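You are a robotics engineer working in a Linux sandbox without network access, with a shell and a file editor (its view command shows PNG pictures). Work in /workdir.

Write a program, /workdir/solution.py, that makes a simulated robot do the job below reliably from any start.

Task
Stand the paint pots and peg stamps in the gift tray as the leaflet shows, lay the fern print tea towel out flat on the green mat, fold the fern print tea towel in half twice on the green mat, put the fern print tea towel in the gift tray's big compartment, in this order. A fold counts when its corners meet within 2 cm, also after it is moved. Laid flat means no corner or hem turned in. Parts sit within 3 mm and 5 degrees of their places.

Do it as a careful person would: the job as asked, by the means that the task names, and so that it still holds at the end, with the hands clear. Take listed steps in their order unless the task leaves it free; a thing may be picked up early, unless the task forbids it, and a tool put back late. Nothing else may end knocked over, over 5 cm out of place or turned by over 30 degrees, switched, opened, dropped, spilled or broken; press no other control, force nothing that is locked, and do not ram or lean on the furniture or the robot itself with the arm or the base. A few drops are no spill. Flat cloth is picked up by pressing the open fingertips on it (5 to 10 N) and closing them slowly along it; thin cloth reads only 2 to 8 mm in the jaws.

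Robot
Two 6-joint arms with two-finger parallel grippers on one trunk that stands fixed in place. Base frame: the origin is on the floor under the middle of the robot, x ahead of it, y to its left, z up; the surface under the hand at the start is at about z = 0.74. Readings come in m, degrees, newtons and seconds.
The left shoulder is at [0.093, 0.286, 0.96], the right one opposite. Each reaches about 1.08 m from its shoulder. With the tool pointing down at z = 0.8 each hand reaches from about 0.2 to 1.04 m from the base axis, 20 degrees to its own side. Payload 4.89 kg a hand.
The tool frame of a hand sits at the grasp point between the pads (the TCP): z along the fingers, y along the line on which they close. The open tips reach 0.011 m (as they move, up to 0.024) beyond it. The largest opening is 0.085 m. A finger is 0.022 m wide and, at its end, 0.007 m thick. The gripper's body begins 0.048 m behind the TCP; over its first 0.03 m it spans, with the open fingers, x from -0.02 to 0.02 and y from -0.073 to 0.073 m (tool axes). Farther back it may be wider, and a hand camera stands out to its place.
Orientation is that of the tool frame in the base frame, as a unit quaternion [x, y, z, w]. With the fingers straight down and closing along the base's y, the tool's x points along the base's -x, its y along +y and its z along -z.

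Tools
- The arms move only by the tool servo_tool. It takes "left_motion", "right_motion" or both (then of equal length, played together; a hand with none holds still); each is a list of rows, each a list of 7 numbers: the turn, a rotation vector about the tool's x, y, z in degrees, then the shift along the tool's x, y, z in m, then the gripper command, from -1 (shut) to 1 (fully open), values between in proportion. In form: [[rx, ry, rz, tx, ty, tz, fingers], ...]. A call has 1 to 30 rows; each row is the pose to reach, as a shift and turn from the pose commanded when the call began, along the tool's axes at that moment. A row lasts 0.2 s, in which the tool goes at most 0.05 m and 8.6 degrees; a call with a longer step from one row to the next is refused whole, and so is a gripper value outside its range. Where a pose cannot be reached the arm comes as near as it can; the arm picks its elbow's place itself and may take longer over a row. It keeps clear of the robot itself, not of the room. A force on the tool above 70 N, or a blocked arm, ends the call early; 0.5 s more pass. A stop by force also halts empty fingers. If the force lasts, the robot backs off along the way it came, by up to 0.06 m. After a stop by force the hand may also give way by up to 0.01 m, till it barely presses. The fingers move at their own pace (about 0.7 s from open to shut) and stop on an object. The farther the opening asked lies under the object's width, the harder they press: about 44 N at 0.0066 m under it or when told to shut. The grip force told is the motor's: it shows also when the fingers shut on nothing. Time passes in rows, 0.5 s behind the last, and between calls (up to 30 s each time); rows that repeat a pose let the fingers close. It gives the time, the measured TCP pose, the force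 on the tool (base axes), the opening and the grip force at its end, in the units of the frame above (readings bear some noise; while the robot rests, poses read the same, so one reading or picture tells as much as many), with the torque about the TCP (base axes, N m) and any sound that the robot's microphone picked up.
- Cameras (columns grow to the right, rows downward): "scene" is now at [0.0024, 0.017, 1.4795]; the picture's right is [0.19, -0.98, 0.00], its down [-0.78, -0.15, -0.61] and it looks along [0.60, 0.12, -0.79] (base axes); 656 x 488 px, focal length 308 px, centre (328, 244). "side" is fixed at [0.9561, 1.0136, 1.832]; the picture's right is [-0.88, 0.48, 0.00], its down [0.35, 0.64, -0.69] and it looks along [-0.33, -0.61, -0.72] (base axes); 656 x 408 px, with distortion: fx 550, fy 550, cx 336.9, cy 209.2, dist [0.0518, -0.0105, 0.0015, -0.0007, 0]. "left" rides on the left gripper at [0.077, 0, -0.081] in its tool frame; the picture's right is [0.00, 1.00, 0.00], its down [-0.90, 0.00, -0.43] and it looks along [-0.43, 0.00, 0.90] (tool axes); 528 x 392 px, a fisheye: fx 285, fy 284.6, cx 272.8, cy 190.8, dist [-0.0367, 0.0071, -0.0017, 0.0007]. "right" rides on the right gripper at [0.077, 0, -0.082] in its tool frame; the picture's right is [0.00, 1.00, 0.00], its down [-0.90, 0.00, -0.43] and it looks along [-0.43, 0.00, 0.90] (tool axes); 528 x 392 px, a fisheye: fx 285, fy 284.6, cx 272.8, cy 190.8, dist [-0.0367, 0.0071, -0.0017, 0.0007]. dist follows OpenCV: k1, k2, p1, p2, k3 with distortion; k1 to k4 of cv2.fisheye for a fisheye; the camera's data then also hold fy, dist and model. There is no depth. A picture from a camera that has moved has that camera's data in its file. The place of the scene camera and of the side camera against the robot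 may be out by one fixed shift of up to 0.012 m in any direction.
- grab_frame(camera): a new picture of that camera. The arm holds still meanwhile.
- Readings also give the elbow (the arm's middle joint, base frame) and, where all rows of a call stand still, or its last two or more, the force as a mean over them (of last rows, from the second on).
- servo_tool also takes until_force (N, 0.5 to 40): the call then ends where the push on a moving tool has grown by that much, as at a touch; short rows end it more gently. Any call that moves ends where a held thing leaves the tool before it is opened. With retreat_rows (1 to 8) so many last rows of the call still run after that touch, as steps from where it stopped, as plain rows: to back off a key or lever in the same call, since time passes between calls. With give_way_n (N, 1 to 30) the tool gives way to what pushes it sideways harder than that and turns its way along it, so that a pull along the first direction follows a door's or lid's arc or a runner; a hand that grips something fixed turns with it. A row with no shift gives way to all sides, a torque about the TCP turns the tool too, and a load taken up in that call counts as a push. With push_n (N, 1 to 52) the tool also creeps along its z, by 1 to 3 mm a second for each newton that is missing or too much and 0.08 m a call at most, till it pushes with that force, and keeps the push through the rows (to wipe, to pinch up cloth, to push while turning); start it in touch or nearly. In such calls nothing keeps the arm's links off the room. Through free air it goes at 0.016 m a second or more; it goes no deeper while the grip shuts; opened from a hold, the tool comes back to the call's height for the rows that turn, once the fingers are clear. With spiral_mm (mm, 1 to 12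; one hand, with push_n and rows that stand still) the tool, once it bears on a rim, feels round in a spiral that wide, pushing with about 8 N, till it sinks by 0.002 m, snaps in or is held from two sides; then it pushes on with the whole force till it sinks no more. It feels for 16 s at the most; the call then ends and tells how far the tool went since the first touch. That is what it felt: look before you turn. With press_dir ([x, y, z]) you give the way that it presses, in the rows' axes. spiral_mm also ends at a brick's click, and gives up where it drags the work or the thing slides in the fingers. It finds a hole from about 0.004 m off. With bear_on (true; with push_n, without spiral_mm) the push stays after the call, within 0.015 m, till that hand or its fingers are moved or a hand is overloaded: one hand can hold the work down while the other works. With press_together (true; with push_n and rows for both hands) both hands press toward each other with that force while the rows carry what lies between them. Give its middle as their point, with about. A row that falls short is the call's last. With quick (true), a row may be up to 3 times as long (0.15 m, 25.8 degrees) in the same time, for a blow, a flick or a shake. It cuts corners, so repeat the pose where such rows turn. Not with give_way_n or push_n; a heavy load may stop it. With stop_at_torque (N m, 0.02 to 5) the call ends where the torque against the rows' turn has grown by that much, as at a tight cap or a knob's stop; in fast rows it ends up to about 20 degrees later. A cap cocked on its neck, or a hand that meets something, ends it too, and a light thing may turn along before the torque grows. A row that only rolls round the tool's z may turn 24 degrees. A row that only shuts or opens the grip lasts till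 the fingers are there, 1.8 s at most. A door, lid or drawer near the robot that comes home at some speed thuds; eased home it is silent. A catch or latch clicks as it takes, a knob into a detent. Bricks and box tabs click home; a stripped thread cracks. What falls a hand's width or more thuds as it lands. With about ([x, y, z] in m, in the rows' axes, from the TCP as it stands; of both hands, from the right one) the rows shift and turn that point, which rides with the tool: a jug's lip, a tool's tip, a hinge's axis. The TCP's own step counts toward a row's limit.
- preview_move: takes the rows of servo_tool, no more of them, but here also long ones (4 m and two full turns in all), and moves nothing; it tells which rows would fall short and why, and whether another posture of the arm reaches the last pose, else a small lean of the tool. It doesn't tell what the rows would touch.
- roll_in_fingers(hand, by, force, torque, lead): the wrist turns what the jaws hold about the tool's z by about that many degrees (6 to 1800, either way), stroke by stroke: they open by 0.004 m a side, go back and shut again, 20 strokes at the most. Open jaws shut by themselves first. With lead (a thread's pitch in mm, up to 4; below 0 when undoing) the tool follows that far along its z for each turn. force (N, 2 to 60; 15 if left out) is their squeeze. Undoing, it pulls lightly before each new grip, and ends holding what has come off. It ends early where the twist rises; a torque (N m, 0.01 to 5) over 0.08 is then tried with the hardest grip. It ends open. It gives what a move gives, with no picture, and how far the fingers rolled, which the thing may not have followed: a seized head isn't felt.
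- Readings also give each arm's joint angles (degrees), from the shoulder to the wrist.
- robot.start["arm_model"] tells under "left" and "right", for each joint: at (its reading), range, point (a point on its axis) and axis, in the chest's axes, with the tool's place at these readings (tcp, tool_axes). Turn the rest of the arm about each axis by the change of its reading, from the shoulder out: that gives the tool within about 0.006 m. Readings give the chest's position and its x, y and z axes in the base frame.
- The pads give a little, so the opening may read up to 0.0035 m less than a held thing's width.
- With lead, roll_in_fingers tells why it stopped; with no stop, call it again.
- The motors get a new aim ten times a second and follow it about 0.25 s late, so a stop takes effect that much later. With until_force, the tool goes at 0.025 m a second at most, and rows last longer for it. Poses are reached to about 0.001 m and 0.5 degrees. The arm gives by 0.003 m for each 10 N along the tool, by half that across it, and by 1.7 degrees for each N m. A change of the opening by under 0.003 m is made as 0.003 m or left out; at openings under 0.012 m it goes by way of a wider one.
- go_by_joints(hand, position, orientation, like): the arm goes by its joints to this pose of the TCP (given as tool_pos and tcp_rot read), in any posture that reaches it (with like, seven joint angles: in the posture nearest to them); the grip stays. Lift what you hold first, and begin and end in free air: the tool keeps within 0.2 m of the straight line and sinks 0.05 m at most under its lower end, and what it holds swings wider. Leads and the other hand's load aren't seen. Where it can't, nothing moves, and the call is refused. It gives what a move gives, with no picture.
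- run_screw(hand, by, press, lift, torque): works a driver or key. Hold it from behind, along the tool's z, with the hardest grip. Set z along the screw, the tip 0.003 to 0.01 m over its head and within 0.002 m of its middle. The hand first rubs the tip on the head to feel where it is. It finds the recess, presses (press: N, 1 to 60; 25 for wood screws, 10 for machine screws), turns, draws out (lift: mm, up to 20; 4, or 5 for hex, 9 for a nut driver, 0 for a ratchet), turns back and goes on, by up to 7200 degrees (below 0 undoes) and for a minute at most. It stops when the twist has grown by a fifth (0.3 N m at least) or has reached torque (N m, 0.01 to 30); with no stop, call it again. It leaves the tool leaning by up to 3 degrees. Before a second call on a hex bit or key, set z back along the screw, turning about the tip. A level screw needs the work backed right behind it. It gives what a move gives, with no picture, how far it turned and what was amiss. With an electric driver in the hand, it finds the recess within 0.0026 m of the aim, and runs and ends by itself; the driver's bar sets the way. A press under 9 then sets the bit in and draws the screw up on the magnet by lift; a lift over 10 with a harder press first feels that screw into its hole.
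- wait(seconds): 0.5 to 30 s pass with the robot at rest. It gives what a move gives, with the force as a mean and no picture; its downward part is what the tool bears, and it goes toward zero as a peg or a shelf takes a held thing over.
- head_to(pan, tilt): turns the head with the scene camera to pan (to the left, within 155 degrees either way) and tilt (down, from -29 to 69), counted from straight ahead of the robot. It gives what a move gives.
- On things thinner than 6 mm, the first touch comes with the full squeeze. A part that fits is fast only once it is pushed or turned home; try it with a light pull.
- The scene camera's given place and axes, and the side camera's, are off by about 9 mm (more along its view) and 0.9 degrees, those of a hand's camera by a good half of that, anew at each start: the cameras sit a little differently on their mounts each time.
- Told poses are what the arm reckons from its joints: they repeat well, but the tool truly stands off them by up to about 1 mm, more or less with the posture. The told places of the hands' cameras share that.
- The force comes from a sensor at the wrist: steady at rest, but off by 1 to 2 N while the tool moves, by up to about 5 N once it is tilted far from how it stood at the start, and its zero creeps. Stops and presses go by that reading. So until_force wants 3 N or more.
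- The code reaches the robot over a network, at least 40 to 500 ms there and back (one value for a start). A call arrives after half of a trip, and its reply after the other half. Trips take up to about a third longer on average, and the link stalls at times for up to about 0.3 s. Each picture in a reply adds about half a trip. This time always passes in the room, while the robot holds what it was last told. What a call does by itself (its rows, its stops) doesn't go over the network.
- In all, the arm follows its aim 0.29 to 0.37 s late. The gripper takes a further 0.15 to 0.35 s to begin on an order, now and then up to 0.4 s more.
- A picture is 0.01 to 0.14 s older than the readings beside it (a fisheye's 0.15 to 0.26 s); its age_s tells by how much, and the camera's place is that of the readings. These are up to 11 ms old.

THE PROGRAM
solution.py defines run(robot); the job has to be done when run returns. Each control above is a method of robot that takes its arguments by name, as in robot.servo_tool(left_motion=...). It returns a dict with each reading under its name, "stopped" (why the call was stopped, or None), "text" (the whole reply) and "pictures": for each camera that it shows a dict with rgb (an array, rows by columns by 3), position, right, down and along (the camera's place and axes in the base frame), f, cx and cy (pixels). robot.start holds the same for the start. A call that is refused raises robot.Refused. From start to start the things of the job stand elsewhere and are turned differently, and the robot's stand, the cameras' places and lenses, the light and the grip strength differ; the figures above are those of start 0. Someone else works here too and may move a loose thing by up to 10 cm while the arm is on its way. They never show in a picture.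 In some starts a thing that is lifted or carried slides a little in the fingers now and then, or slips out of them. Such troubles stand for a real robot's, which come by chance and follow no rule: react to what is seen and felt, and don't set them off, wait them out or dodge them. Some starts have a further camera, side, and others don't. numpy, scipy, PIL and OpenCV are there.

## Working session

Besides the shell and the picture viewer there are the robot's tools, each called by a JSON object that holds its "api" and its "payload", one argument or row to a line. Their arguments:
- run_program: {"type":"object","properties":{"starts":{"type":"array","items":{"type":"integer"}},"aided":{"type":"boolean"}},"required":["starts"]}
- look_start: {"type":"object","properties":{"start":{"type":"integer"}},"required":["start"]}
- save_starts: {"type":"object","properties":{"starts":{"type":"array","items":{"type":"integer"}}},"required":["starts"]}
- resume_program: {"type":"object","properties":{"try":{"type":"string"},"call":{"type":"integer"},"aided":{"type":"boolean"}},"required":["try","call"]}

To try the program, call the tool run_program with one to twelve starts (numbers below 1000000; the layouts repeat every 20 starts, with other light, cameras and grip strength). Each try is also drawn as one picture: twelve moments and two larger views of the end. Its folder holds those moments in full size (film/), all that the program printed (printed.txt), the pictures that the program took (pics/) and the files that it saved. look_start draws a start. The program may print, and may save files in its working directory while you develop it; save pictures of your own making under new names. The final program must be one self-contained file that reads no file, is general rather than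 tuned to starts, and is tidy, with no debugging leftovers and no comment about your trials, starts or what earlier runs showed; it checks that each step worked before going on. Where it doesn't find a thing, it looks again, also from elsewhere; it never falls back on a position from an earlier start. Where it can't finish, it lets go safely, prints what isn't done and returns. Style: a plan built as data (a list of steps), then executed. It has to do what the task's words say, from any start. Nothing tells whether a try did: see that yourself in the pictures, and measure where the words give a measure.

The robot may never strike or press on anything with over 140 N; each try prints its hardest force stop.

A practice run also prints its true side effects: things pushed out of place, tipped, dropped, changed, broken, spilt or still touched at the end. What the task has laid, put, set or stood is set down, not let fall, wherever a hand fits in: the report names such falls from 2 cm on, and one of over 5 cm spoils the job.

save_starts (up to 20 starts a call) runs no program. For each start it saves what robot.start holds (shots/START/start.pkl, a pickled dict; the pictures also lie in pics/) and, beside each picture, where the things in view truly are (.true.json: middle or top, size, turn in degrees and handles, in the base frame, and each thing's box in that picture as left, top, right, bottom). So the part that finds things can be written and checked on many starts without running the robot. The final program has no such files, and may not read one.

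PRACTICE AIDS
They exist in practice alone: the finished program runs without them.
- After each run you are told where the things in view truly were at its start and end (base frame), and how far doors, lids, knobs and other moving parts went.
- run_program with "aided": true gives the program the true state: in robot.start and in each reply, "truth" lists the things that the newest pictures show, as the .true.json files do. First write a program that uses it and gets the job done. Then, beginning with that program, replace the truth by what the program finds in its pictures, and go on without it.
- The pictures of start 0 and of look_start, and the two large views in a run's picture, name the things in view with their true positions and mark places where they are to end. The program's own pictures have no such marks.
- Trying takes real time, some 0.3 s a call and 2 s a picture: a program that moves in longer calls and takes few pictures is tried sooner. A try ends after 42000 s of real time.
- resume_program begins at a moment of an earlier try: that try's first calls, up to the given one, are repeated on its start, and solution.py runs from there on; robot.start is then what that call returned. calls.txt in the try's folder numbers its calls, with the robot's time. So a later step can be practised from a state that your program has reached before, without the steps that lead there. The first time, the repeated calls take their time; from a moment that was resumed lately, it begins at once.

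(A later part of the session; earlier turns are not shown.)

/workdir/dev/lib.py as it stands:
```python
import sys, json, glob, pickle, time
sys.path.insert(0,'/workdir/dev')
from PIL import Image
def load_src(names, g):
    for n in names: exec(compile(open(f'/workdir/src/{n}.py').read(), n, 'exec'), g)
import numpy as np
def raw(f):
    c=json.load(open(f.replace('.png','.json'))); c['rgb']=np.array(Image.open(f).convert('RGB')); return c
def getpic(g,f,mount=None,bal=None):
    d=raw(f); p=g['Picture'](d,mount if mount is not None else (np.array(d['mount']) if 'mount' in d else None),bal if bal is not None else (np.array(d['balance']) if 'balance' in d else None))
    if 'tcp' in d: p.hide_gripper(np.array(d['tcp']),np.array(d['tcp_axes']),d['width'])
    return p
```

```bash
cd /workdir; cat exp/parts1.py exp/res.py exp/r6.py; cat dev/mkres.py dev/tl.sh dev/t_frame.py; ls runs | tail -40; ls dev exp
```

```text
trace(Packer, 'search', 'hover', 'pass_on', 'turn_over', 'insert', 'sight_hole', 'is_seated', 'survey')
def run(robot):
    bench = Bench(Spy(robot)); packer = Packer(bench)
    bench.get_bearings(); log('mounts', *[show(m) for m in bench.rig.mount.values()])
    for name in HOLES:
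        try: packer.pack(name)
        except Trouble as e: print('FAILED', e); bench.let_go()
    for h in HANDS: bench.park(h)
    print('packed', len(bench.packed), 't', _state['t'], 'real', round(_time.time() - _state['t0']))
RES = {'114.4': {'name': '021_start7:56', 'mat': [[0.675141554657721, 0.06986833763509502], 0.15841268198478262, [0.19000846087644116, 0.2600750496603552]], 'mount': {'left': [0.004401451908265602, 0.004647886079601598, -0.004323597414543481, -0.0052914623548440945, -0.0012062948791884956, -0.000381793535862327], 'right': [0.0018913757235481305, -0.006483377076554222, 0.0035771599576202634, 0.0026031315216812822, 7.896233888713597e-05, -0.0014001207456272027]}, 'balance': {'left': [0.9373140404784418, 1.0, 1.0007990598900367], 'right': [0.9708677494155689, 1.0, 0.9814015455223369]}, 'arm_model': {'left': {'at': [-19.36, 4.71, 0.0, 105.74, 110.38, 90.02, -19.37], 'range': [[-170.0, 170.0], [-95.0, 112.0], [0.0, 0.0], [2.0, 164.0], [-66.0, 273.0], [-170.0, 170.0], [-175.0, 175.0]], 'point': [[0.06, 0.42, 0.0], [0.1058, 0.2898, 0.0], [0.1058, 0.2898, 0.0], [0.0953, 0.425, 0.4236], [0.4418, 0.5467, 0.2866], [0.4839, 0.4269, 0.2866], [0.5781, 0.4601, 0.1865]], 'axis': [[0.0, 0.0, -1.0], [-0.3315, 0.9434, 0.0], [0.0, 0.0, 0.0], [-0.3315, 0.9434, 0.0], [0.3315, -0.9434, 0.0], [0.9434, 0.3315, -0.0012], [0.0013, 0.0001, 1.0]], 'slides': [False, False, False, False, False, False, False], 'tcp': [0.5779, 0.4601, 0.0445], 'tool_axes': [[-1.0, 0.0002, 0.0013], [0.0002, 1.0, -0.0001], [-0.0013, -0.0001, -1.0]]}, 'right': {'at': [20.71, 12.44, 0.0, 87.15, 99.62, 90.02, 20.72], 'range': [[-170.0, 170.0], [-95.0, 112.0], [0.0, 0.0], [2.0, 164.0], [-66.0, 273.0], [-170.0, 170.0], [-175.0, 175.0]], 'point': [[0.06, -0.42, 0.0], [0.0112, -0.2909, 0.0], [0.0112, -0.2909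, 0.0], [0.1432, -0.3811, 0.415], [0.5047, -0.2444, 0.3497], [0.4598, -0.1256, 0.3497], [0.5534, -0.0902, 0.2497]], 'axis': [[0.0, 0.0, 1.0], [-0.3536, 0.9354, 0.0], [0.0, 0.0, 0.0], [-0.3536, 0.9354, 0.0], [0.3536, -0.9354, 0.0], [-0.9354, -0.3536, -0.0003], [0.0004, -0.0002, -1.0]], 'slides': [False, False, False, False, False, False, False], 'tcp': [0.5534, -0.0903, 0.1077], 'tool_axes': [[-1.0, 0.0001, -0.0004], [0.0001, 1.0, -0.0002], [0.0004, -0.0002, -1.0]]}}}, '243.6': {'name': '021_start8:111', 'mat': [[0.7749765661092982, -0.030292359259525455], 0.06928466463596336, [0.19014421813678856, 0.2603737318326247]], 'mount': {'left': [0.004558069185935394, -0.0021575999624615354, -0.014207274509892358, 0.009027241770654473, 0.005168558462977507, -0.007785050855249946], 'right': [-0.0034971352257965587, 0.0006942508955295599, 0.0008329089852588912, 0.004368245281740657, 0.005744527710931864, -0.005781667458288198]}, 'balance': {'left': [1.0182938031789774, 1.0, 0.915198379318459], 'right': [1.0323472574355161, 1.0, 0.9568190094827772]}, 'arm_model': {'left': {'at': [-7.02, 23.05, 0.0, 80.4, 103.43, 89.97, -6.97], 'range': [[-170.0, 170.0], [-95.0, 112.0], [0.0, 0.0], [2.0, 164.0], [-66.0, 273.0], [-170.0, 170.0], [-175.0, 175.0]], 'point': [[0.06, 0.42, 0.0], [0.0769, 0.283, 0.0], [0.0769, 0.283, 0.0], [0.226, 0.4334, 0.3911], [0.6044, 0.4799, 0.2999], [0.6199, 0.3539, 0.2999], [0.7191, 0.3661, 0.1999]], 'axis': [[0.0, 0.0, -1.0], [-0.1221, 0.9925, 0.0], [0.0, 0.0, 0.0], [-0.1221, 0.9925, 0.0], [0.1221, -0.9925, 0.0], [0.9925, 0.1221, -0.0003], [0.0002, 0.0005, 1.0]], 'slides': [False, False, False, False, False, False, False], 'tcp': [0.7191, 0.366, 0.0578], 'tool_axes': [[-1.0, -0.0009, 0.0002], [-0.0009, 1.0, -0.0005], [-0.0002, -0.0005, -1.0]]}, 'right': {'at': [1.59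, 7.24, 0.0, 94.83, 102.07, 90.02, 1.59], 'range': [[-170.0, 170.0], [-95.0, 112.0], [0.0, 0.0], [2.0, 164.0], [-66.0, 273.0], [-170.0, 170.0], [-175.0, 175.0]], 'point': [[0.06, -0.42, 0.0], [0.0562, -0.2821, 0.0], [0.0562, -0.2821, 0.0], [0.1133, -0.4115, 0.4216], [0.4965, -0.4009, 0.3396], [0.493, -0.274, 0.3396], [0.593, -0.2712, 0.2396]], 'axis': [[0.0, 0.0, 1.0], [-0.0277, 0.9996, 0.0], [0.0, 0.0, 0.0], [-0.0277, 0.9996, 0.0], [0.0277, -0.9996, 0.0], [-0.9996, -0.0277, -0.0001], [0.0001, -0.0003, -1.0]], 'slides': [False, False, False, False, False, False, False], 'tcp': [0.593, -0.2713, 0.0976], 'tool_axes': [[-1.0, 0.0, -0.0001], [0.0, 1.0, -0.0003], [0.0001, -0.0003, -1.0]]}}}, '139.2': {'name': '021_start4:75', 'mat': [[0.5751863364899167, 0.07062710189660194], 0.09788089854732461, [0.18922718711674769, 0.25936637352293834]], 'mount': {'left': [0.005161192823539148, -0.002556775887969421, 0.0005128214058777534, -0.01205990109732364, -0.0007856514975070264, 0.00454212586702546], 'right': [-0.0007691098086489471, 0.007078068075545502, -0.006011766357468734, 0.0005756188139292391, -0.0009808339259956543, 0.005669182172900974]}, 'balance': {'left': [1.0358643670367473, 1.0, 0.9407899787673172], 'right': [1.0647470842177975, 1.0, 0.9129662702879098]}, 'arm_model': {'left': {'at': [-20.16, -2.47, 0.0, 113.81, 111.22, 90.01, -20.02], 'range': [[-170.0, 170.0], [-95.0, 112.0], [0.0, 0.0], [2.0, 164.0], [-66.0, 273.0], [-170.0, 170.0], [-175.0, 175.0]], 'point': [[0.06, 0.42, 0.0], [0.1076, 0.2905, 0.0], [0.1076, 0.2905, 0.0], [0.0452, 0.4071, 0.4246], [0.388, 0.5329, 0.282], [0.4317, 0.4137, 0.282], [0.5254, 0.4481, 0.1817]], 'axis': [[0.0, 0.0, -1.0], [-0.3446, 0.9388, 0.0], [0.0, 0.0, 0.0], [-0.3446, 0.9388, 0.0], [0.3446, -0.9388, 0.0], [0.9388, 0.3446, -0.0022], [0.0021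, 0.0006, 1.0]], 'slides': [False, False, False, False, False, False, False], 'tcp': [0.5251, 0.448, 0.0397], 'tool_axes': [[-1.0, -0.0024, 0.0021], [-0.0024, 1.0, -0.0006], [-0.0021, -0.0006, -1.0]]}, 'right': {'at': [21.16, 12.34, 0.0, 82.31, 94.71, 89.91, 21.16], 'range': [[-170.0, 170.0], [-95.0, 112.0], [0.0, 0.0], [2.0, 164.0], [-66.0, 273.0], [-170.0, 170.0], [-175.0, 175.0]], 'point': [[0.06, -0.42, 0.0], [0.0102, -0.2913, 0.0], [0.0102, -0.2913, 0.0], [0.1422, -0.3807, 0.4152], [0.5065, -0.2397, 0.3834], [0.4607, -0.1212, 0.3834], [0.554, -0.085, 0.2835]], 'axis': [[0.0, 0.0, 1.0], [-0.3609, 0.9326, 0.0], [0.0, 0.0, 0.0], [-0.3609, 0.9326, 0.0], [0.3609, -0.9326, 0.0], [-0.9326, -0.3609, -0.001], [0.0004, 0.0018, -1.0]], 'slides': [False, False, False, False, False, False, False], 'tcp': [0.5541, -0.0847, 0.1415], 'tool_axes': [[-1.0, 0.0, -0.0004], [0.0, 1.0, 0.0018], [0.0004, 0.0018, -1.0]]}}}, '188.9': {'name': '021_start17:93', 'mat': [[0.7256008276306496, 0.06938334165730177], -0.17482406534579675, [0.1896843531818282, 0.25956467599410704]], 'mount': {'left': [0.0016721183175543932, -0.004106962868825726, -0.0009310584124035823, 0.001292295068664122, -0.0018945361512399488, 0.007008668735254701], 'right': [-0.0003214457318114058, -0.003909155225161137, 0.0023460420268749593, -0.0061564362450494325, -0.007882899568873716, -0.0019206659159673636]}, 'balance': {'left': [0.9681620491089762, 1.0, 0.9896579832742523], 'right': [0.9939394494298358, 1.0, 1.001841080563402]}, 'arm_model': {'left': {'at': [-7.43, 7.83, 0.0, 94.48, 102.44, 89.94, -7.42], 'range': [[-170.0, 170.0], [-95.0, 112.0], [0.0, 0.0], [2.0, 164.0], [-66.0, 273.0], [-170.0, 170.0], [-175.0, 175.0]], 'point': [[0.06, 0.42, 0.0], [0.0779, 0.2832, 0.0], [0.0779, 0.2832, 0.0], [0.1183, 0.4205, 0.421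], [0.4981, 0.4701, 0.3374], [0.5145, 0.3441, 0.3374], [0.6139, 0.357, 0.2377]], 'axis': [[0.0, 0.0, -1.0], [-0.1293, 0.9916, 0.0], [0.0, 0.0, 0.0], [-0.1293, 0.9916, 0.0], [0.1293, -0.9916, 0.0], [0.9916, 0.1293, 0.0022], [-0.0023, 0.0007, 1.0]], 'slides': [False, False, False, False, False, False, False], 'tcp': [0.6142, 0.3569, 0.0956], 'tool_axes': [[-1.0, -0.0001, -0.0023], [-0.0001, 1.0, -0.0007], [0.0023, -0.0007, -1.0]]}, 'right': {'at': [8.78, 14.96, 0.0, 94.12, 109.05, 90.01, 8.8], 'range': [[-170.0, 170.0], [-95.0, 112.0], [0.0, 0.0], [2.0, 164.0], [-66.0, 273.0], [-170.0, 170.0], [-175.0, 175.0]], 'point': [[0.06, -0.42, 0.0], [0.0389, -0.2836, 0.0], [0.0389, -0.2836, 0.0], [0.1673, -0.3963, 0.4106], [0.5335, -0.3398, 0.2825], [0.5141, -0.2143, 0.2825], [0.6128, -0.199, 0.1824]], 'axis': [[0.0, 0.0, 1.0], [-0.1527, 0.9883, 0.0], [0.0, 0.0, 0.0], [-0.1527, 0.9883, 0.0], [0.1527, -0.9883, 0.0], [-0.9883, -0.1527, 0.0005], [-0.0004, -0.0002, -1.0]], 'slides': [False, False, False, False, False, False, False], 'tcp': [0.6128, -0.199, 0.0404], 'tool_axes': [[-1.0, 0.0003, 0.0004], [0.0003, 1.0, -0.0002], [-0.0004, -0.0002, -1.0]]}}}, '166.3': {'name': '021_start0:73', 'mat': [[0.5748305104857234, 0.070470595522114], 0.06572509246264886, [0.18945817639459653, 0.25895028717381086]], 'mount': {'left': [-0.000157116222613479, 0.0044176270465669945, -0.0005904525697083133, 0.005446293865769267, -0.00384085310023322, 0.008403797548825918], 'right': [-0.00021305193071058352, 0.0011773696892788076, 0.008847818335956907, -0.00449009930615467, 0.006660218483399478, -0.0004816829174048822]}, 'balance': {'left': [0.978867095286336, 1.0, 0.9358177434928816], 'right': [0.990289042890208, 1.0, 0.9734708983561468]}, 'arm_model': {'left': {'at': [-13.97, -15.02, 0.0, 111.03, 95.93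, 89.93, -13.85], 'range': [[-170.0, 170.0], [-95.0, 112.0], [0.0, 0.0], [2.0, 164.0], [-66.0, 273.0], [-170.0, 170.0], [-175.0, 175.0]], 'point': [[0.06, 0.42, 0.0], [0.0933, 0.2861, 0.0], [0.0933, 0.2861, 0.0], [-0.0452, 0.3866, 0.4105], [0.3331, 0.4807, 0.3694], [0.3638, 0.3575, 0.3694], [0.4607, 0.3814, 0.2693]], 'axis': [[0.0, 0.0, -1.0], [-0.2413, 0.9704, 0.0], [0.0, 0.0, 0.0], [-0.2413, 0.9704, 0.0], [0.2413, -0.9704, 0.0], [0.9704, 0.2413, -0.0014], [0.001, 0.0015, 1.0]], 'slides': [False, False, False, False, False, False, False], 'tcp': [0.4605, 0.3812, 0.1273], 'tool_axes': [[-1.0, -0.002, 0.001], [-0.002, 1.0, -0.0015], [-0.001, -0.0015, -1.0]]}, 'right': {'at': [19.72, 18.27, 0.0, 88.67, 106.96, 89.98, 19.74], 'range': [[-170.0, 170.0], [-95.0, 112.0], [0.0, 0.0], [2.0, 164.0], [-66.0, 273.0], [-170.0, 170.0], [-175.0, 175.0]], 'point': [[0.06, -0.42, 0.0], [0.0134, -0.2901, 0.0], [0.0134, -0.2901, 0.0], [0.1831, -0.3685, 0.4036], [0.5361, -0.2419, 0.2893], [0.4932, -0.1224, 0.2893], [0.5874, -0.0886, 0.1894]], 'axis': [[0.0, 0.0, 1.0], [-0.3374, 0.9414, 0.0], [0.0, 0.0, 0.0], [-0.3374, 0.9414, 0.0], [0.3374, -0.9414, 0.0], [-0.9414, -0.3374, -0.0003], [0.0002, 0.0005, -1.0]], 'slides': [False, False, False, False, False, False, False], 'tcp': [0.5874, -0.0885, 0.0473], 'tool_axes': [[-1.0, 0.0005, -0.0002], [0.0005, 1.0, 0.0005], [0.0002, 0.0005, -1.0]]}}}, '493.3': {'name': '026_start7:253', 'mat': [[0.6749960722627658, 0.06986774980683384], 0.15217241204321563, [0.18980674883014179, 0.2601054852627114]], 'mount': {'left': [0.004429537257040071, 0.004419543247155203, -0.0038822126430682244, -0.005690958044465292, -0.001277326897365259, -0.00037612504545203823], 'right': [0.0017049779738776928, -0.006409559106412616, 0.00383260013027327, 0.0031746403688100323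, 0.00032947852672342835, -0.0013537457475743283]}, 'balance': {'left': [0.9369562577676047, 1.0, 1.0005046719338728], 'right': [0.9700745331555717, 1.0, 0.9816690276757969]}, 'arm_model': {'left': {'at': [-19.36, 4.71, 0.0, 105.74, 110.38, 90.02, -19.37], 'range': [[-170.0, 170.0], [-95.0, 112.0], [0.0, 0.0], [2.0, 164.0], [-66.0, 273.0], [-170.0, 170.0], [-175.0, 175.0]], 'point': [[0.06, 0.42, 0.0], [0.1058, 0.2898, 0.0], [0.1058, 0.2898, 0.0], [0.0953, 0.425, 0.4236], [0.4418, 0.5467, 0.2866], [0.4839, 0.4269, 0.2866], [0.5781, 0.4601, 0.1865]], 'axis': [[0.0, 0.0, -1.0], [-0.3315, 0.9434, 0.0], [0.0, 0.0, 0.0], [-0.3315, 0.9434, 0.0], [0.3315, -0.9434, 0.0], [0.9434, 0.3315, -0.0012], [0.0013, 0.0001, 1.0]], 'slides': [False, False, False, False, False, False, False], 'tcp': [0.5779, 0.4601, 0.0445], 'tool_axes': [[-1.0, 0.0002, 0.0013], [0.0002, 1.0, -0.0001], [-0.0013, -0.0001, -1.0]]}, 'right': {'at': [20.71, 12.44, 0.0, 87.15, 99.62, 90.02, 20.72], 'range': [[-170.0, 170.0], [-95.0, 112.0], [0.0, 0.0], [2.0, 164.0], [-66.0, 273.0], [-170.0, 170.0], [-175.0, 175.0]], 'point': [[0.06, -0.42, 0.0], [0.0112, -0.2909, 0.0], [0.0112, -0.2909, 0.0], [0.1432, -0.3811, 0.415], [0.5047, -0.2444, 0.3497], [0.4598, -0.1256, 0.3497], [0.5534, -0.0902, 0.2497]], 'axis': [[0.0, 0.0, 1.0], [-0.3536, 0.9354, 0.0], [0.0, 0.0, 0.0], [-0.3536, 0.9354, 0.0], [0.3536, -0.9354, 0.0], [-0.9354, -0.3536, -0.0003], [0.0004, -0.0002, -1.0]], 'slides': [False, False, False, False, False, False, False], 'tcp': [0.5534, -0.0903, 0.1077], 'tool_axes': [[-1.0, 0.0001, -0.0004], [0.0001, 1.0, -0.0002], [0.0004, -0.0002, -1.0]]}}}, '443.4': {'name': '026_start7:225', 'mat': [[0.6749960722627658, 0.06986774980683384], 0.15217241204321563, [0.18980674883014179, 0.2601054852627114]], 'mount': {'left':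 [0.004429537257040071, 0.004419543247155203, -0.0038822126430682244, -0.005690958044465292, -0.001277326897365259, -0.00037612504545203823], 'right': [0.0017049779738776928, -0.006409559106412616, 0.00383260013027327, 0.0031746403688100323, 0.00032947852672342835, -0.0013537457475743283]}, 'balance': {'left': [0.9369562577676047, 1.0, 1.0005046719338728], 'right': [0.9700745331555717, 1.0, 0.9816690276757969]}, 'arm_model': {'left': {'at': [-19.36, 4.71, 0.0, 105.74, 110.38, 90.02, -19.37], 'range': [[-170.0, 170.0], [-95.0, 112.0], [0.0, 0.0], [2.0, 164.0], [-66.0, 273.0], [-170.0, 170.0], [-175.0, 175.0]], 'point': [[0.06, 0.42, 0.0], [0.1058, 0.2898, 0.0], [0.1058, 0.2898, 0.0], [0.0953, 0.425, 0.4236], [0.4418, 0.5467, 0.2866], [0.4839, 0.4269, 0.2866], [0.5781, 0.4601, 0.1865]], 'axis': [[0.0, 0.0, -1.0], [-0.3315, 0.9434, 0.0], [0.0, 0.0, 0.0], [-0.3315, 0.9434, 0.0], [0.3315, -0.9434, 0.0], [0.9434, 0.3315, -0.0012], [0.0013, 0.0001, 1.0]], 'slides': [False, False, False, False, False, False, False], 'tcp': [0.5779, 0.4601, 0.0445], 'tool_axes': [[-1.0, 0.0002, 0.0013], [0.0002, 1.0, -0.0001], [-0.0013, -0.0001, -1.0]]}, 'right': {'at': [20.71, 12.44, 0.0, 87.15, 99.62, 90.02, 20.72], 'range': [[-170.0, 170.0], [-95.0, 112.0], [0.0, 0.0], [2.0, 164.0], [-66.0, 273.0], [-170.0, 170.0], [-175.0, 175.0]], 'point': [[0.06, -0.42, 0.0], [0.0112, -0.2909, 0.0], [0.0112, -0.2909, 0.0], [0.1432, -0.3811, 0.415], [0.5047, -0.2444, 0.3497], [0.4598, -0.1256, 0.3497], [0.5534, -0.0902, 0.2497]], 'axis': [[0.0, 0.0, 1.0], [-0.3536, 0.9354, 0.0], [0.0, 0.0, 0.0], [-0.3536, 0.9354, 0.0], [0.3536, -0.9354, 0.0], [-0.9354, -0.3536, -0.0003], [0.0004, -0.0002, -1.0]], 'slides': [False, False, False, False, False, False, False], 'tcp': [0.5534, -0.0903, 0.1077], 'tool_axes': [[-1.0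, 0.0001, -0.0004], [0.0001, 1.0, -0.0002], [0.0004, -0.0002, -1.0]]}}}, '552.4': {'name': '029_start7:293', 'mat': [[0.6749960722627658, 0.06986774980683384], 0.15217241204321563, [0.18980674883014179, 0.2601054852627114]], 'mount': {'left': [0.004429537257040071, 0.004419543247155203, -0.0038822126430682244, -0.005690958044465292, -0.001277326897365259, -0.00037612504545203823], 'right': [0.0017049779738776928, -0.006409559106412616, 0.00383260013027327, 0.0031746403688100323, 0.00032947852672342835, -0.0013537457475743283]}, 'balance': {'left': [0.9369562577676047, 1.0, 1.0005046719338728], 'right': [0.9700745331555717, 1.0, 0.9816690276757969]}, 'arm_model': {'left': {'at': [-19.36, 4.71, 0.0, 105.74, 110.38, 90.02, -19.37], 'range': [[-170.0, 170.0], [-95.0, 112.0], [0.0, 0.0], [2.0, 164.0], [-66.0, 273.0], [-170.0, 170.0], [-175.0, 175.0]], 'point': [[0.06, 0.42, 0.0], [0.1058, 0.2898, 0.0], [0.1058, 0.2898, 0.0], [0.0953, 0.425, 0.4236], [0.4418, 0.5467, 0.2866], [0.4839, 0.4269, 0.2866], [0.5781, 0.4601, 0.1865]], 'axis': [[0.0, 0.0, -1.0], [-0.3315, 0.9434, 0.0], [0.0, 0.0, 0.0], [-0.3315, 0.9434, 0.0], [0.3315, -0.9434, 0.0], [0.9434, 0.3315, -0.0012], [0.0013, 0.0001, 1.0]], 'slides': [False, False, False, False, False, False, False], 'tcp': [0.5779, 0.4601, 0.0445], 'tool_axes': [[-1.0, 0.0002, 0.0013], [0.0002, 1.0, -0.0001], [-0.0013, -0.0001, -1.0]]}, 'right': {'at': [20.71, 12.44, 0.0, 87.15, 99.62, 90.02, 20.72], 'range': [[-170.0, 170.0], [-95.0, 112.0], [0.0, 0.0], [2.0, 164.0], [-66.0, 273.0], [-170.0, 170.0], [-175.0, 175.0]], 'point': [[0.06, -0.42, 0.0], [0.0112, -0.2909, 0.0], [0.0112, -0.2909, 0.0], [0.1432, -0.3811, 0.415], [0.5047, -0.2444, 0.3497], [0.4598, -0.1256, 0.3497], [0.5534, -0.0902, 0.2497]], 'axis': [[0.0, 0.0, 1.0], [-0.3536, 0.9354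, 0.0], [0.0, 0.0, 0.0], [-0.3536, 0.9354, 0.0], [0.3536, -0.9354, 0.0], [-0.9354, -0.3536, -0.0003], [0.0004, -0.0002, -1.0]], 'slides': [False, False, False, False, False, False, False], 'tcp': [0.5534, -0.0903, 0.1077], 'tool_axes': [[-1.0, 0.0001, -0.0004], [0.0001, 1.0, -0.0002], [0.0004, -0.0002, -1.0]]}}}}
def resumed(robot):
    t = robot.start['t']; key = min(RES, key=lambda k: abs(float(k) - t)); R = RES[key]
    spy = Spy(robot); start = dict(robot.start)
    if 'left_tool_pos' not in start: start = dict(robot.wait(seconds=0.5))
    start['arm_model'] = R['arm_model']; spy.start = start
    bench = Bench(spy); rig = bench.rig; bench.mat = Mat(*R['mat'], TABLE); cloth = Cloth(bench)
    for h in HANDS:
        rig.mount[h] = np.array(R['mount'][h]); rig.balance[h] = np.array(R['balance'][h])
        if rig.width(h) < 0.02: cloth.held.add(h); rig.opening[h] = 0.0
        else: rig.opening[h] = rig.width(h)
    log('resumed', R['name'], t, cloth.held)
    return R['name'], bench, rig, cloth
_swing = Cloth.swing
def _spy_swing(self, *a, **k):
    _swing(self, *a, **k); snap(self.rig, 'left', 'w %s %s' % ([self.rig.width(h) for h in sorted(self.held)], fold_truth()))
    if len(self.held) == 1: snap(self.rig, 'scene')
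Cloth.swing = _spy_swing
@guarded
def run(robot):
    name, bench, rig, cloth = resumed(robot); mat = bench.mat
    cloth.look(); f = Folder(cloth); f.to_crease = np.array([0, 1.0]); bench.tray = Tray([0.734, 0.566], 127 + 0)
    if distance(bench.tray.point(COMPARTMENT), [0.782, 0.601]) > 0.02: bench.tray = Tray([0.734, 0.566], 127 + 180)
    f.second(); cloth.look(); log('FOLD2', fold_truth(), cloth.outline.frame() * 1000)
    f.stow(); snap(rig, 'left', 'released')
    bench.look('left', bench.tray.point(COMPARTMENT)); snap(rig, 'left', 'end ' + fold_truth())
# mkres.py run:call ... -> exp/res.py (what a resumed program needs)
import sys, json, pickle, glob, re, os
R={}
old='/workdir/exp/res.json'
if os.path.exists(old): R=json.load(open(old))
for a in sys.argv[1:]:
    run,call=a.split(':'); d='/workdir/runs/'+run
    t=[l.split()[1] for l in open(d+'/calls.txt') if l.split()[0]==call][0]
    s=int(re.search(r'start(\d+)',run).group(1))
    st=pickle.load(open(f'/workdir/shots/{s%20}/start.pkl','rb'))
    o=json.load(open(sorted(glob.glob(d+'/o*.json'))[0]))
    m={h:json.load(open(sorted(glob.glob(d+f'/p*_{h}.json'))[-1])) for h in ('left','right')}
    R[t]=dict(name=a,mat=o['mat'],mount={h:m[h]['mount'] for h in m},balance={h:m[h]['balance'] for h in m},arm_model=st['arm_model'])
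json.dump(R,open(old,'w'))
open('/workdir/exp/res.py','w').write('RES = '+repr(R)+'''
def resumed(robot):
    t = robot.start['t']; key = min(RES, key=lambda k: abs(float(k) - t)); R = RES[key]
    spy = Spy(robot); start = dict(robot.start)
    if 'left_tool_pos' not in start: start = dict(robot.wait(seconds=0.5))
    start['arm_model'] = R['arm_model']; spy.start = start
    bench = Bench(spy); rig = bench.rig; bench.mat = Mat(*R['mat'], TABLE); cloth = Cloth(bench)
    for h in HANDS:
        rig.mount[h] = np.array(R['mount'][h]); rig.balance[h] = np.array(R['balance'][h])
        if rig.width(h) < 0.02: cloth.held.add(h); rig.opening[h] = 0.0
        else: rig.opening[h] = rig.width(h)
    log('resumed', R['name'], t, cloth.held)
    return R['name'], bench, rig, cloth
''')
print({k:v['name'] for k,v in R.items()})
#!/bin/bash
# short towel log
for d in "$@"; do echo "== $d"; grep -v '  pic\|stop: \|smooth_out\|trail\|mat \|put_down' $d/log.txt | sed 's/T \[\[.*\]\] open/open/; s/top 0\.[0-9]* //; s/^\[ *[0-9.]* /[/; s/ took [0-9]*//; s/ tilt 0//; s/ of 0.505//; s/area //; s/\.[0-9]\]/]/g; s/  */ /g' | awk '/shift/{sub(/.*shift/,""); s=s $0; next} /lay_out/{next} {print $0 s; s=""}' | cut -c1-150; done
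import sys; sys.path.insert(0,'/workdir/dev')
from t_out import *
np.set_printoptions(precision=1,suppress=True,linewidth=200)
for f in sys.argv[1:]:
    pics,mat=load(f); o=Outline(pics,mat); fr=o.frame(); t=time.time(); sh=o.shift(pics[0],o.corners[0].tip,mat)
    print(f[5:], 'sides',np.linalg.norm(fr-np.roll(fr,1,0),axis=1)*1000,'gaps',np.array([np.linalg.norm(o.points-c,axis=1).min() for c in fr])*1000,'area %.3f'%(o.area/LONG/SHORT), sh if sh is None else sh*1000, '%.2f'%(time.time()-t))
017_start4
017_start7
017_start8
018_start28
018_start48
018_start68
018_start8
019_start0
019_start17
019_start18
019_start4
019_start7
019_start8
020_start0
020_start17
020_start18
020_start4
020_start7
020_start8
021_start0
021_start17
021_start18
021_start4
021_start7
021_start8
022_start7
023_start4
024_start4
025_start0
026_start0
026_start17
026_start18
026_start4
026_start7
026_start8
027_start7
028_start7
029_start7
030_start7
031_start7
dev:
cal.pkl
col.py
common.py
lib.py
m.png
m1.png
m2.png
m3.png
m4.png
mkres.py
mont.py
o
scenes_0.png
scenes_12.png
scenes_18.png
scenes_6.png
t_all.py
t_cal.py
t_col.py
t_frame.py
t_hole.py
t_hole2.py
t_mask.py
t_one.py
t_out.py
t_ov.py
t_part.py
t_pot.py
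t_tray.py
t_x.py
t_zoom.py
tl.sh
truth.txt

exp:
_r.py
dbg.py
e1.py
e2.py
e3.py
e4.py
e5.py
parts1.py
r1.py
r2.py
r3.py
r4.py
r5.py
r6.py
r7.py
r8.py
res.json
res.py
survey.py
t1.py
t2.py
t3.py
t4.py
```

```bash
cd /workdir; dev/tl.sh runs/026_start0 runs/026_start4 runs/026_start8 | cut -c1-130; cat dev/mont.py
```

```text
== runs/026_start0
[c20] o01 0.23 [3.4, 4.4, 4.7, 5] [205. 222.] open 0.24 sides [118, 134, 164, 213]
[c27] pinch left [505.4 92] yaw 68 w 0.0032 d [-10, -1, -14] [0.7 1]
[c35] o02 0.31 [0.2, 0.9, 1.0, 1] [365. 204.] open 0.3 sides [87, 77, 348, 268]
[c41] CHECK the towel isn't in the fingers {'left': (0.0032, [575.0, 370.0, 854]), 'right': (0.0, [604.0, 85.0, 767])} None [1.8 0
[c42] pinch right [603.4 84] yaw -4 w 0.0 c [11, -43, 2]
[c55] o03 0.25 [0.1, 0.6, 0.8, 0] [208. 220.] open 0.26 sides [85, 73, 143, 89]
[c61] CHECK the towel isn't in the fingers {'left': (0.0, [606.0, 97.0, 766])} None [0.5 0]
[c62] pinch left [604.9 98] yaw -2 w 0.0 c [9, -39, 1]
[c71] o04 0.25 [0.2, 0.6, 0.8, 1] [208. 217.] open 0.25 sides [82, 71, 136, 89]
[c77] CHECK the towel isn't in the fingers {'left': (0.0, [609.0, 106.0, 767])} None [0.5 0]
[c78] pinch left [608.3 106] yaw -0 w 0.0 c [9, -39, 0]
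[c87] o05 0.24 [0.3, 0.7, 0.8, 0] [208. 216.] open 0.25 sides [81, 70, 136, 89]
[c93] CHECK the towel isn't in the fingers {'left': (0.0, [613.0, 111.0, 766])} None [0.6 0]
[c94] pinch left [612.4 112] yaw 1 w 0.0 c [6, -40, 1]
[c103] o06 0.24 [0.2, 0.7, 0.9, 0] [208. 215.] open 0.25 sides [80, 76, 136, 88]
[c109] CHECK the towel isn't in the fingers {'left': (0.0, [616.0, 113.0, 766])} None [1. 0]
[c110] pinch left [615.2 114] yaw 9 w 0.0 c [10, -39, 1]
[c119] o07 0.24 [0.2, 0.7, 0.8, 0] [207. 215.] open 0.24 sides [79, 72, 134, 88]
[c125] CHECK the towel isn't in the fingers {'left': (0.0, [616.0, 119.0, 767])} None [1. 0]
[c126] pinch left [614.7 119] yaw 11 w 0.0 c [11, -39, 1]
[c135] o08 0.24 [0.1, 0.6, 0.8, 0] [206. 215.] open 0.24 sides [80, 69, 133, 88]
[c141] CHECK the towel isn't in the fingers {'left': (0.0, [615.0, 127.0, 767])} None [0.4 0]
[c142] pinch left [614.2 127] yaw 11 w 0.0 c [9, -41, 1]
[c151] o09 0.24 [0.1, 0.6, 0.9, 1] [207. 214.] open 0.24 sides [80, 68, 132, 88]
[c158] pinch left [614.7 131] yaw 11 w 0.0008 c [10, -42, 1] [0.5 0]
[c159] CHECK the towel isn't in the fingers {'left': (0.0004, [570.0, -79.0, 1296])} None
== runs/026_start4
[c20] o01 0.24 [1.7, 2.0, 2.6, 3] [207. 215.] open 0.24 sides [110, 120, 221, 192]
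[c27] pinch left [541.1 114. ] yaw 14 w 0.004 d [-16, 14, 0] [1.8 0]
[c35] o02 0.33 [3.0, 6.1, 6.5, 13] [397. 169.] open 0.32 sides [206, 185, 179, 169]
[c42] pinch right [526.1 79. ] yaw -7 w 0.0025 b [-1, -12, 2] [1.3 0. ]
[c47] stretch 0.281 -> 0.356 [0.0035, 0.0025] ['d [-16, 14, 2]', 'b [0, -12, 16]']
[c60] o03 0.50 [0.1, 0.2, 4.8, 5] [379. 260.] open 0.5 sides [307, 213, 337, 275]
[c67] pinch left [532.3 88] yaw 41 w 0.0027 a [11, 0, 0] [0.9 0]
[c72] stretch 0.244 -> 0.318 [0.0025, 0.0025] ['a [10, 0, 0]', 'b [4, -12, 18]']
[c85] o04 0.41 [0.3, 2.9, 3.0, 5] [296. 382.] open 0.4 sides [346, 233, 160, 209]
[c92] pinch right [696.6 -82] yaw 14 w 0.0032 b [2, -2, 2] [0.7 0]
[c97] stretch 0.298 -> 0.363 [0.0025, 0.0032] ['a [10, 0, -1]', 'b [9, 1, 14]']
[c112] o05 0.48 [1.9, 1.9, 4.3, 5] [415. 284.] open 0.48 sides [394, 223, 242, 285]
[c119] pinch left [647. 209] yaw 71 w 0.0027 d [-5, -13, 0] [-1.2 0]
[c127] o06 0.36 [1.9, 2.7, 3.5, 6] [431. 168.] open 0.36 sides [242, 212, 191, 174]
[c134] pinch right [529.4 6] yaw 27 w 0.0027 b [-3, 0, -6] [0.9 1]
[c139] stretch 0.352 -> 0.451 [0.0027, 0.0027] ['d [-6, -13, 7]', 'b [-3, 0, -6]']
[c152] o07 0.54 [0.4, 0.9, 3.1, 4] [247. 465.] open 0.54 sides [367, 227, 355, 205]
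[c159] pinch left [548.2 135] yaw 33 w 0.0027 a [8, 0, 0] [1.2 0]
[c164] stretch 0.312 -> 0.376 [0.0025, 0.0027] ['a [8, 0, 0]', 'b [-2, -1, -6]']
[c179] o08 0.40 [0.3, 2.1, 3.2, 3] [430. 224.] open 0.4 sides [381, 202, 157, 203]
[c187] pinch right [519.4 58] yaw 47 w 0.0025 c [-7, -1, 0] [0. 1]
[c195] o09 0.37 [1.4, 2.5, 6.2, 6] [422. 154.] open 0.36 sides [328, 100, 308, 96]
[c202] pinch left [511.2 117] yaw -23 w 0.0027 a [-12, 24, -6] [ 1.8 -1]
[c207] stretch 0.338 -> 0.428 [0.0027, 0.0025] ['a [-19, 12, -5]', 'c [-5, 0, 0]']
== runs/026_start8
[c20] o01 0.31 [0.3, 4.8, 6.9, 7] [212. 251.] open 0.31 sides [123, 121, 217, 200]
[c27] pinch left [692.5 -4. ] yaw 52 w 0.0027 d [-9, 0, -1] [0. 0]
[c35] o02 0.44 [1.3, 3.7, 4.9, 5] [164. 506.] open 0.42 sides [282, 180, 302, 195]
[c41] CHECK the towel isn't in the fingers {'right': (0.0003, [761.0, -139.0, 766]), 'left': (0.0027, [720.0, 269.0, 853])} None [
[c42] pinch right [ 760.3 -138] yaw -32 w 0.0003 b [-5, -14, 2]
[c55] o03 0.36 [1.8, 2.2, 2.9, 4] [176. 367.] open 0.36 sides [271, 173, 61, 99]
[c63] pinch right [ 720.5 -136] yaw 65 w 0.0027 b [12, -11, 2] [-0.3 0]
[c71] o04 0.38 [1.7, 3.3, 4.0, 4] [185. 477.] open 0.36 sides [335, 188, 250, 141]
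[c78] pinch left [659.2 51] yaw 59 w 0.0044 d [27, -8, 2] [0.5 0]
[c83] stretch 0.372 -> 0.461 [0.0044, 0.0027] ['d [-1, -20, 22]', 'b [7, -5, 15]']
[c96] o05 0.55 [0.1, 0.2, 2.2, 3] [229. 463.] open 0.54 sides [402, 205, 406, 158]
[c103] pinch right [ 799.7 -112] yaw 20 w 0.0027 c [-9, 0, 1] [-0.3 1]
[c108] stretch 0.343 -> 0.409 [0.0044, 0.0024] ['d [4, -14, 21]', 'c [-8, -1, 1]']
[c121] o06 0.40 [0.1, 2.1, 5.1, 5] [229. 396.] open 0.39 sides [211, 181, 386, 147]
[c128] pinch left [679.6 14] yaw -55 w 0.0024 a [-9, 0, 1] [ 0.3 -0]
[c134] stretch 0.239 -> 0.489 [0.0024, 0.0027] ['a [-8, 0, 0]', 'c [-9, -1, 1]']
[c147] o07 0.46 [0.3, 1.5, 2.0, 2] [198. 464.] open 0.47 sides [317, 222, 374, 170]
[c154] pinch right [ 616.1 -196] yaw -4 w 0.0027 c [7, -15, 3] [0.7 0]
[c159] stretch 0.396 -> 0.463 [0.0024, 0.0027] ['a [-9, 0, 0]', 'c [8, -15, 5]']
[c172] o08 0.42 [0.4, 1.7, 2.0, 2] [182. 445.] open 0.42 sides [313, 195, 352, 155]
[c179] pinch left [595.1 112] yaw 5 w 0.0027 a [-32, 26, 2] [6.5 0]
[c184] stretch 0.361 -> 0.445 [0.0027, 0.0027] ['a [-42, 8, 6]', 'c [8, -14, 7]']
[c197] o09 0.53 [0.5, 1.9, 5.3, 6] [489. 231.] open 0.53 sides [396, 256, 419, 226]
[c204] pinch right [734.2 -85] yaw -31 w 0.0027 b [8, 0, -2] [1.1 0]
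[c209] stretch 0.310 -> 0.359 [0.0024, 0.0024] ['a [-41, 4, 7]', 'b [8, 0, -2]']
import sys
from PIL import Image, ImageDraw
out=sys.argv[1]; cols=int(sys.argv[2]); sc=float(sys.argv[3]); fs=sys.argv[4:]
ims=[Image.open(f).convert('RGB') for f in fs]
ims=[i.resize((int(i.width*sc),int(i.height*sc)),Image.LANCZOS) for i in ims]
w=max(i.width for i in ims); h=max(i.height for i in ims)
W=Image.new('RGB',(w*cols,h*((len(ims)+cols-1)//cols)))
for j,im in enumerate(ims):
    ImageDraw.Draw(im).text((3,3),fs[j].split('/')[-1],fill=(255,255,0))
    W.paste(im,(w*(j%cols),h*(j//cols)))
W.save(out)
```

```bash
cd /workdir; python dev/mont.py dev/m.png 5 0.55 runs/026_start0/o0[1-5].png runs/026_start4/o0[1-5].png runs/026_start8/o0[1-5].png runs/026_start7/o0[1-5].png runs/026_start18/o0[1-5].png
```

```text
(no output)
```

View /workdir/dev/m.png

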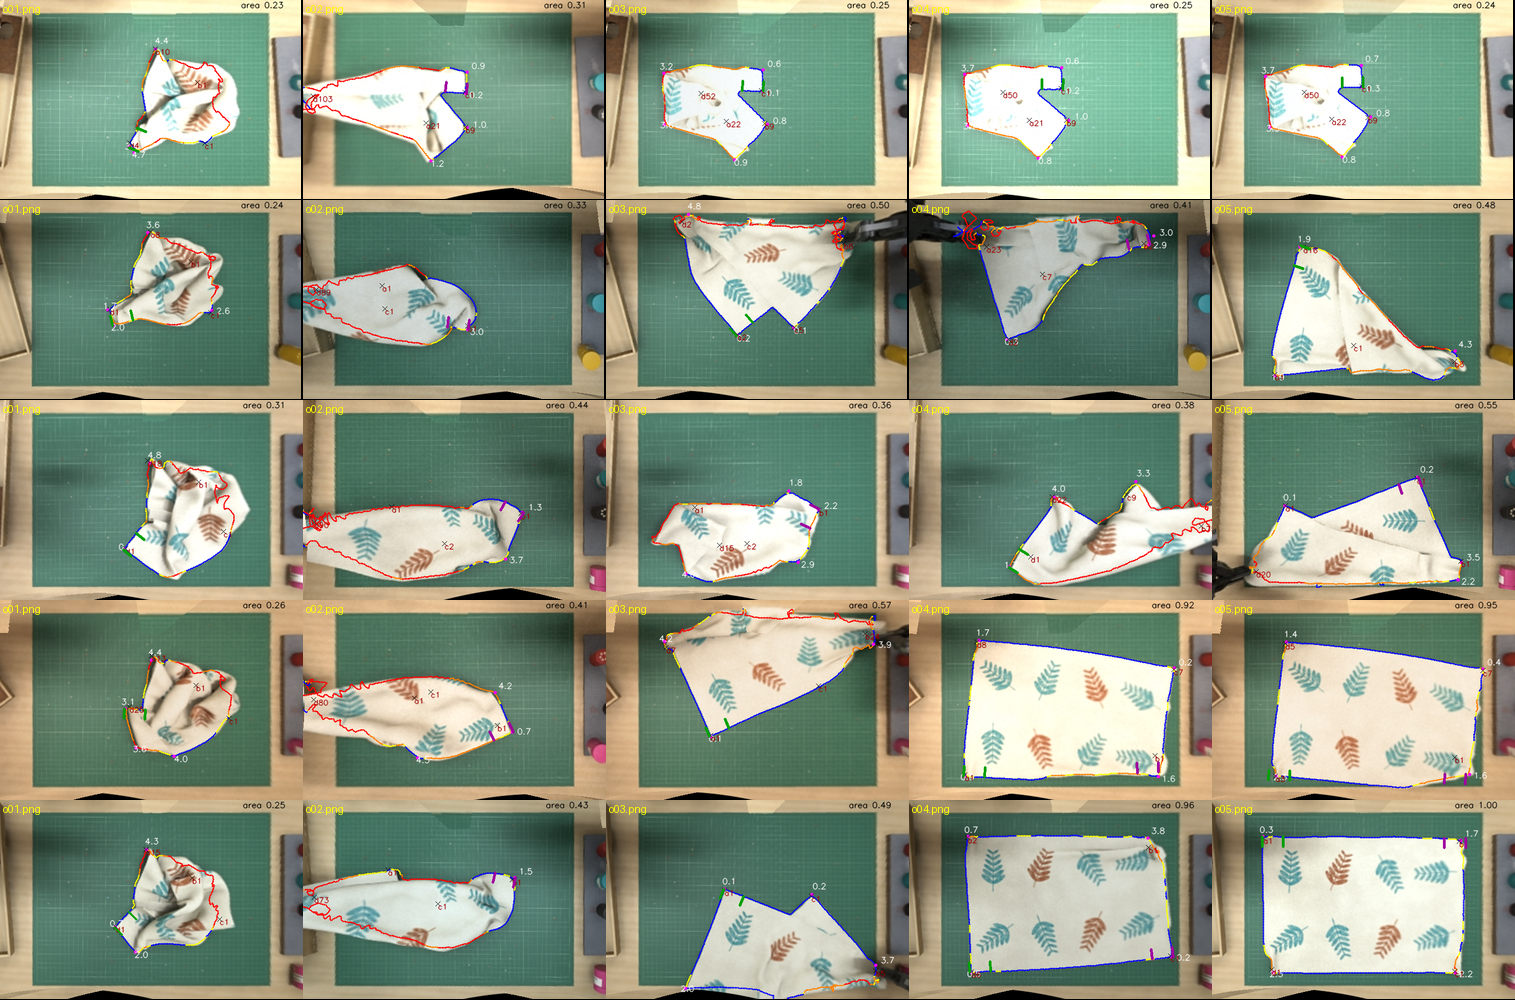

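```bash
cd /workdir; cat dev/t_out.py | head -30; for d in 021_start0 021_start4 021_start18 021_start7 021_start17 026_start7 026_start18 026_start17; do grep ' o[0-9][0-9] area \(0\.9\|1\.\)' runs/$d/log.txt | sed 's/T \[\[.*\]\] open/open/; s/top 0\.[0-9]* //; s/^\[[^]]*\] //' | while read o rest; do echo "$d $o $rest" | cut -c1-130; python dev/t_frame.py runs/$d/$o.json | cut -d' ' -f2- | cut -c1-90; done; done 2>&1 | head -70
```

```text
# re-draws outlines offline: t_out.py runs/X/o01.json ... -> dev/o/*.png
import sys, os; sys.path.insert(0,'/workdir/dev')
from lib import *
g=globals(); load_src(['a_head','b_camera','c_rig','d_mat','i_towel'],g)
src=open('/workdir/src/z_dev2.py').read(); TRUTH={}
exec(src[:src.index('def towel_truth')])
def load(f):
    j=json.load(open(f)); d=os.path.dirname(f)
    pics=[getpic(g,f'{d}/{n}.png') for n in j['pics']]
    TRUTH.clear(); TRUTH.update(json.load(open(f"{d}/{j['pics'][-1]}.json"))['truth'])
    return pics, Mat(j['mat'][0],j['mat'][1],j['mat'][2],TABLE)
if __name__=='__main__':
    os.makedirs('/workdir/dev/o',exist_ok=True)
    for f in glob.glob('/workdir/dev/o/*'): os.remove(f)
    for k,f in enumerate(sys.argv[1:]):
        f=f.replace('.png','.json'); pics,mat=load(f); t=time.time(); o=Outline(pics,mat)
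        draw_outline(o,pics,f"/workdir/dev/o/{k:02d}_{f.split('/')[-2]}_{f.split('/')[-1][:3]}.png")
021_start0 o05 area 0.99 [0.2, 0.4, 0.5, 2.5] [440. 297.] open 0.97 sides [419, 281, 427, 287]
sides [428.8 294.6 432.2 291.7] gaps [5.6 9.4 4.2 1.7] area 0.984 [-0.2 -0.2] 0.08
021_start0 o06 area 0.99 [0.3, 0.4, 0.5, 2.0] [440. 297.] open 0.97 sides [424, 281, 431, 291]
sides [433.2 286.6 428.7 296.2] gaps [3.6 7.4 7.4 0.5] area 0.979 [0.6 0.1] 0.08
021_start0 o07 area 0.99 [0.4, 0.4, 1.4, 2.1] [296. 439.] open 0.97 sides [426, 282, 403, 287]
sides [425.6 288.  434.2 296.7] gaps [ 2.1  8.2 10.3  8. ] area 0.976 [ 0.4 -0.3] 0.09
021_start4 o04 area 1.00 [0.2, 0.2, 0.8, 2.5] [301. 437.] open 0.99 sides [416, 271, 432, 288]
sides [427.2 293.3 431.8 298.3] gaps [ 3.8 12.4  6.1  6.8] area 0.989 [-0.7  0.1] 0.09
021_start4 o05 area 1.01 [0.2, 0.4, 0.7, 2.5] [298. 438.] open 0.99 sides [418, 275, 433, 288]
sides [434.4 296.  434.1 297.1] gaps [ 2.5 16.8  6.3  2.2] area 1.003 [-0.3 -0.2] 0.09
021_start4 o06 area 1.01 [0.4, 0.6, 0.8, 2.7] [299. 439.] open 0.98 sides [418, 277, 424, 291]
sides [435.9 296.1 436.2 294.3] gaps [ 4.5 16.7  7.   4.5] area 1.002 [-0.  -0.1] 0.09
021_start4 o07 area 1.01 [0.3, 0.6, 0.9, 2.7] [300. 440.] open 1.0 sides [419, 277, 429, 292]
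sides [435.1 293.3 436.8 298.8] gaps [ 3.4 16.9  7.9  2.2] area 1.005 [-0.3 -0.2] 0.09
021_start18 o04 area 0.95 [0.7, 0.7, 3.0, 3.5] [286. 439.] open 0.93 sides [419, 236, 413, 281]
sides [433.7 275.7 433.  279.1] gaps [ 4.6 13.4  5.1  5.3] area 0.937 [-0.1 -0.3] 0.09
021_start18 o07 area 0.96 [0.3, 0.7, 2.8, 2.8] [439. 289.] open 0.94 sides [420, 249, 417, 268]
sides [431.8 274.8 436.1 285.8] gaps [ 1.7  8.7  0.4 16. ] area 0.948 [-0.2  0.3] 0.08
026_start7 o04 area 0.92 [0.2, 0.5, 1.6, 1.7] [440. 299.] open 0.91 sides [417, 193, 433, 291]
sides [428.6 236.3 437.7 313.5] gaps [ 4.8  7.1 10.  13.9] area 0.921 [-0.1 -0.3] 0.09
026_start7 o05 area 0.95 [0.4, 1.4, 1.6, 2.3] [441. 296.] open 0.94 sides [394, 199, 435, 290]
sides [426.  259.7 439.6 310.2] gaps [18.8  7.2  9.4 18.5] area 0.952 [ 0.1 -0. ] 0.09
026_start7 o06 area 0.96 [0.3, 1.0, 1.1, 1.5] [439. 298.] open 0.95 sides [391, 207, 432, 288]
sides [424.7 270.5 438.  306.4] gaps [27.3  6.6  8.5 10. ] area 0.960 [0.2 0. ] 0.08
026_start7 o07 area 0.96 [0.6, 0.7, 1.4, 1.7] [438. 303.] open 0.94 sides [405, 203, 434, 290]
sides [422.8 269.6 441.8 306.1] gaps [23.5  6.6  8.3  6.5] area 0.957 [0.2 0.2] 0.10
026_start7 o09 area 1.01 [0.4, 0.9, 1.0, 1.3] [300. 439.] open 0.99 sides [427, 283, 428, 293]
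sides [432.6 294.9 439.9 300. ] gaps [6.4 8.5 4.5 4.6] area 1.011 [0.1 0. ] 0.08
026_start18 o04 area 0.96 [0.2, 0.5, 0.7, 3.8] [299. 440.] open 0.94 sides [396, 243, 436, 294]
sides [443.8 269.2 417.3 304. ] gaps [10.1 14.1  9.6  5.2] area 0.956 [-0.1 -0.7] 0.08
026_start18 o05 area 1.00 [0.3, 1.7, 2.2, 2.5] [441. 299.] open 0.99 sides [427, 284, 400, 290]
sides [422.9 294.9 445.1 299.3] gaps [ 9.2 11.9  6.6 13.1] area 1.000 [0.2 0.5] 0.08
026_start18 o06 area 1.01 [0.7, 0.8, 1.7, 2.2] [300. 439.] open 0.99 sides [413, 281, 428, 292]
sides [438.3 298.6 432.9 297.1] gaps [ 6.6 13.8 12.1  7.6] area 1.008 [-0.3 -0.1] 0.07
026_start18 o07 area 0.99 [0.5, 2.0, 2.0, 4.6] [299. 440.] open 0.98 sides [429, 282, 395, 285]
sides [422.6 296.3 444.8 296. ] gaps [12.3 15.6  7.5 16.2] area 0.994 [-0.2  0.4] 0.08
026_start18 o08 area 1.00 [0.6, 1.2, 1.5, 3.2] [299. 437.] open 0.97 sides [411, 283, 425, 292]
sides [435.5 298.4 431.9 295.5] gaps [ 5.8 15.5 12.4  8.8] area 0.999 [-0.2 -0.2] 0.08
026_start18 o09 area 1.00 [0.1, 1.0, 1.4, 2.5] [300. 442.] open 0.98 sides [428, 283, 417, 282]
sides [426.8 298.3 443.6 295. ] gaps [10.5 17.5  4.   6.1] area 1.002 [0.  0.3] 0.09
```

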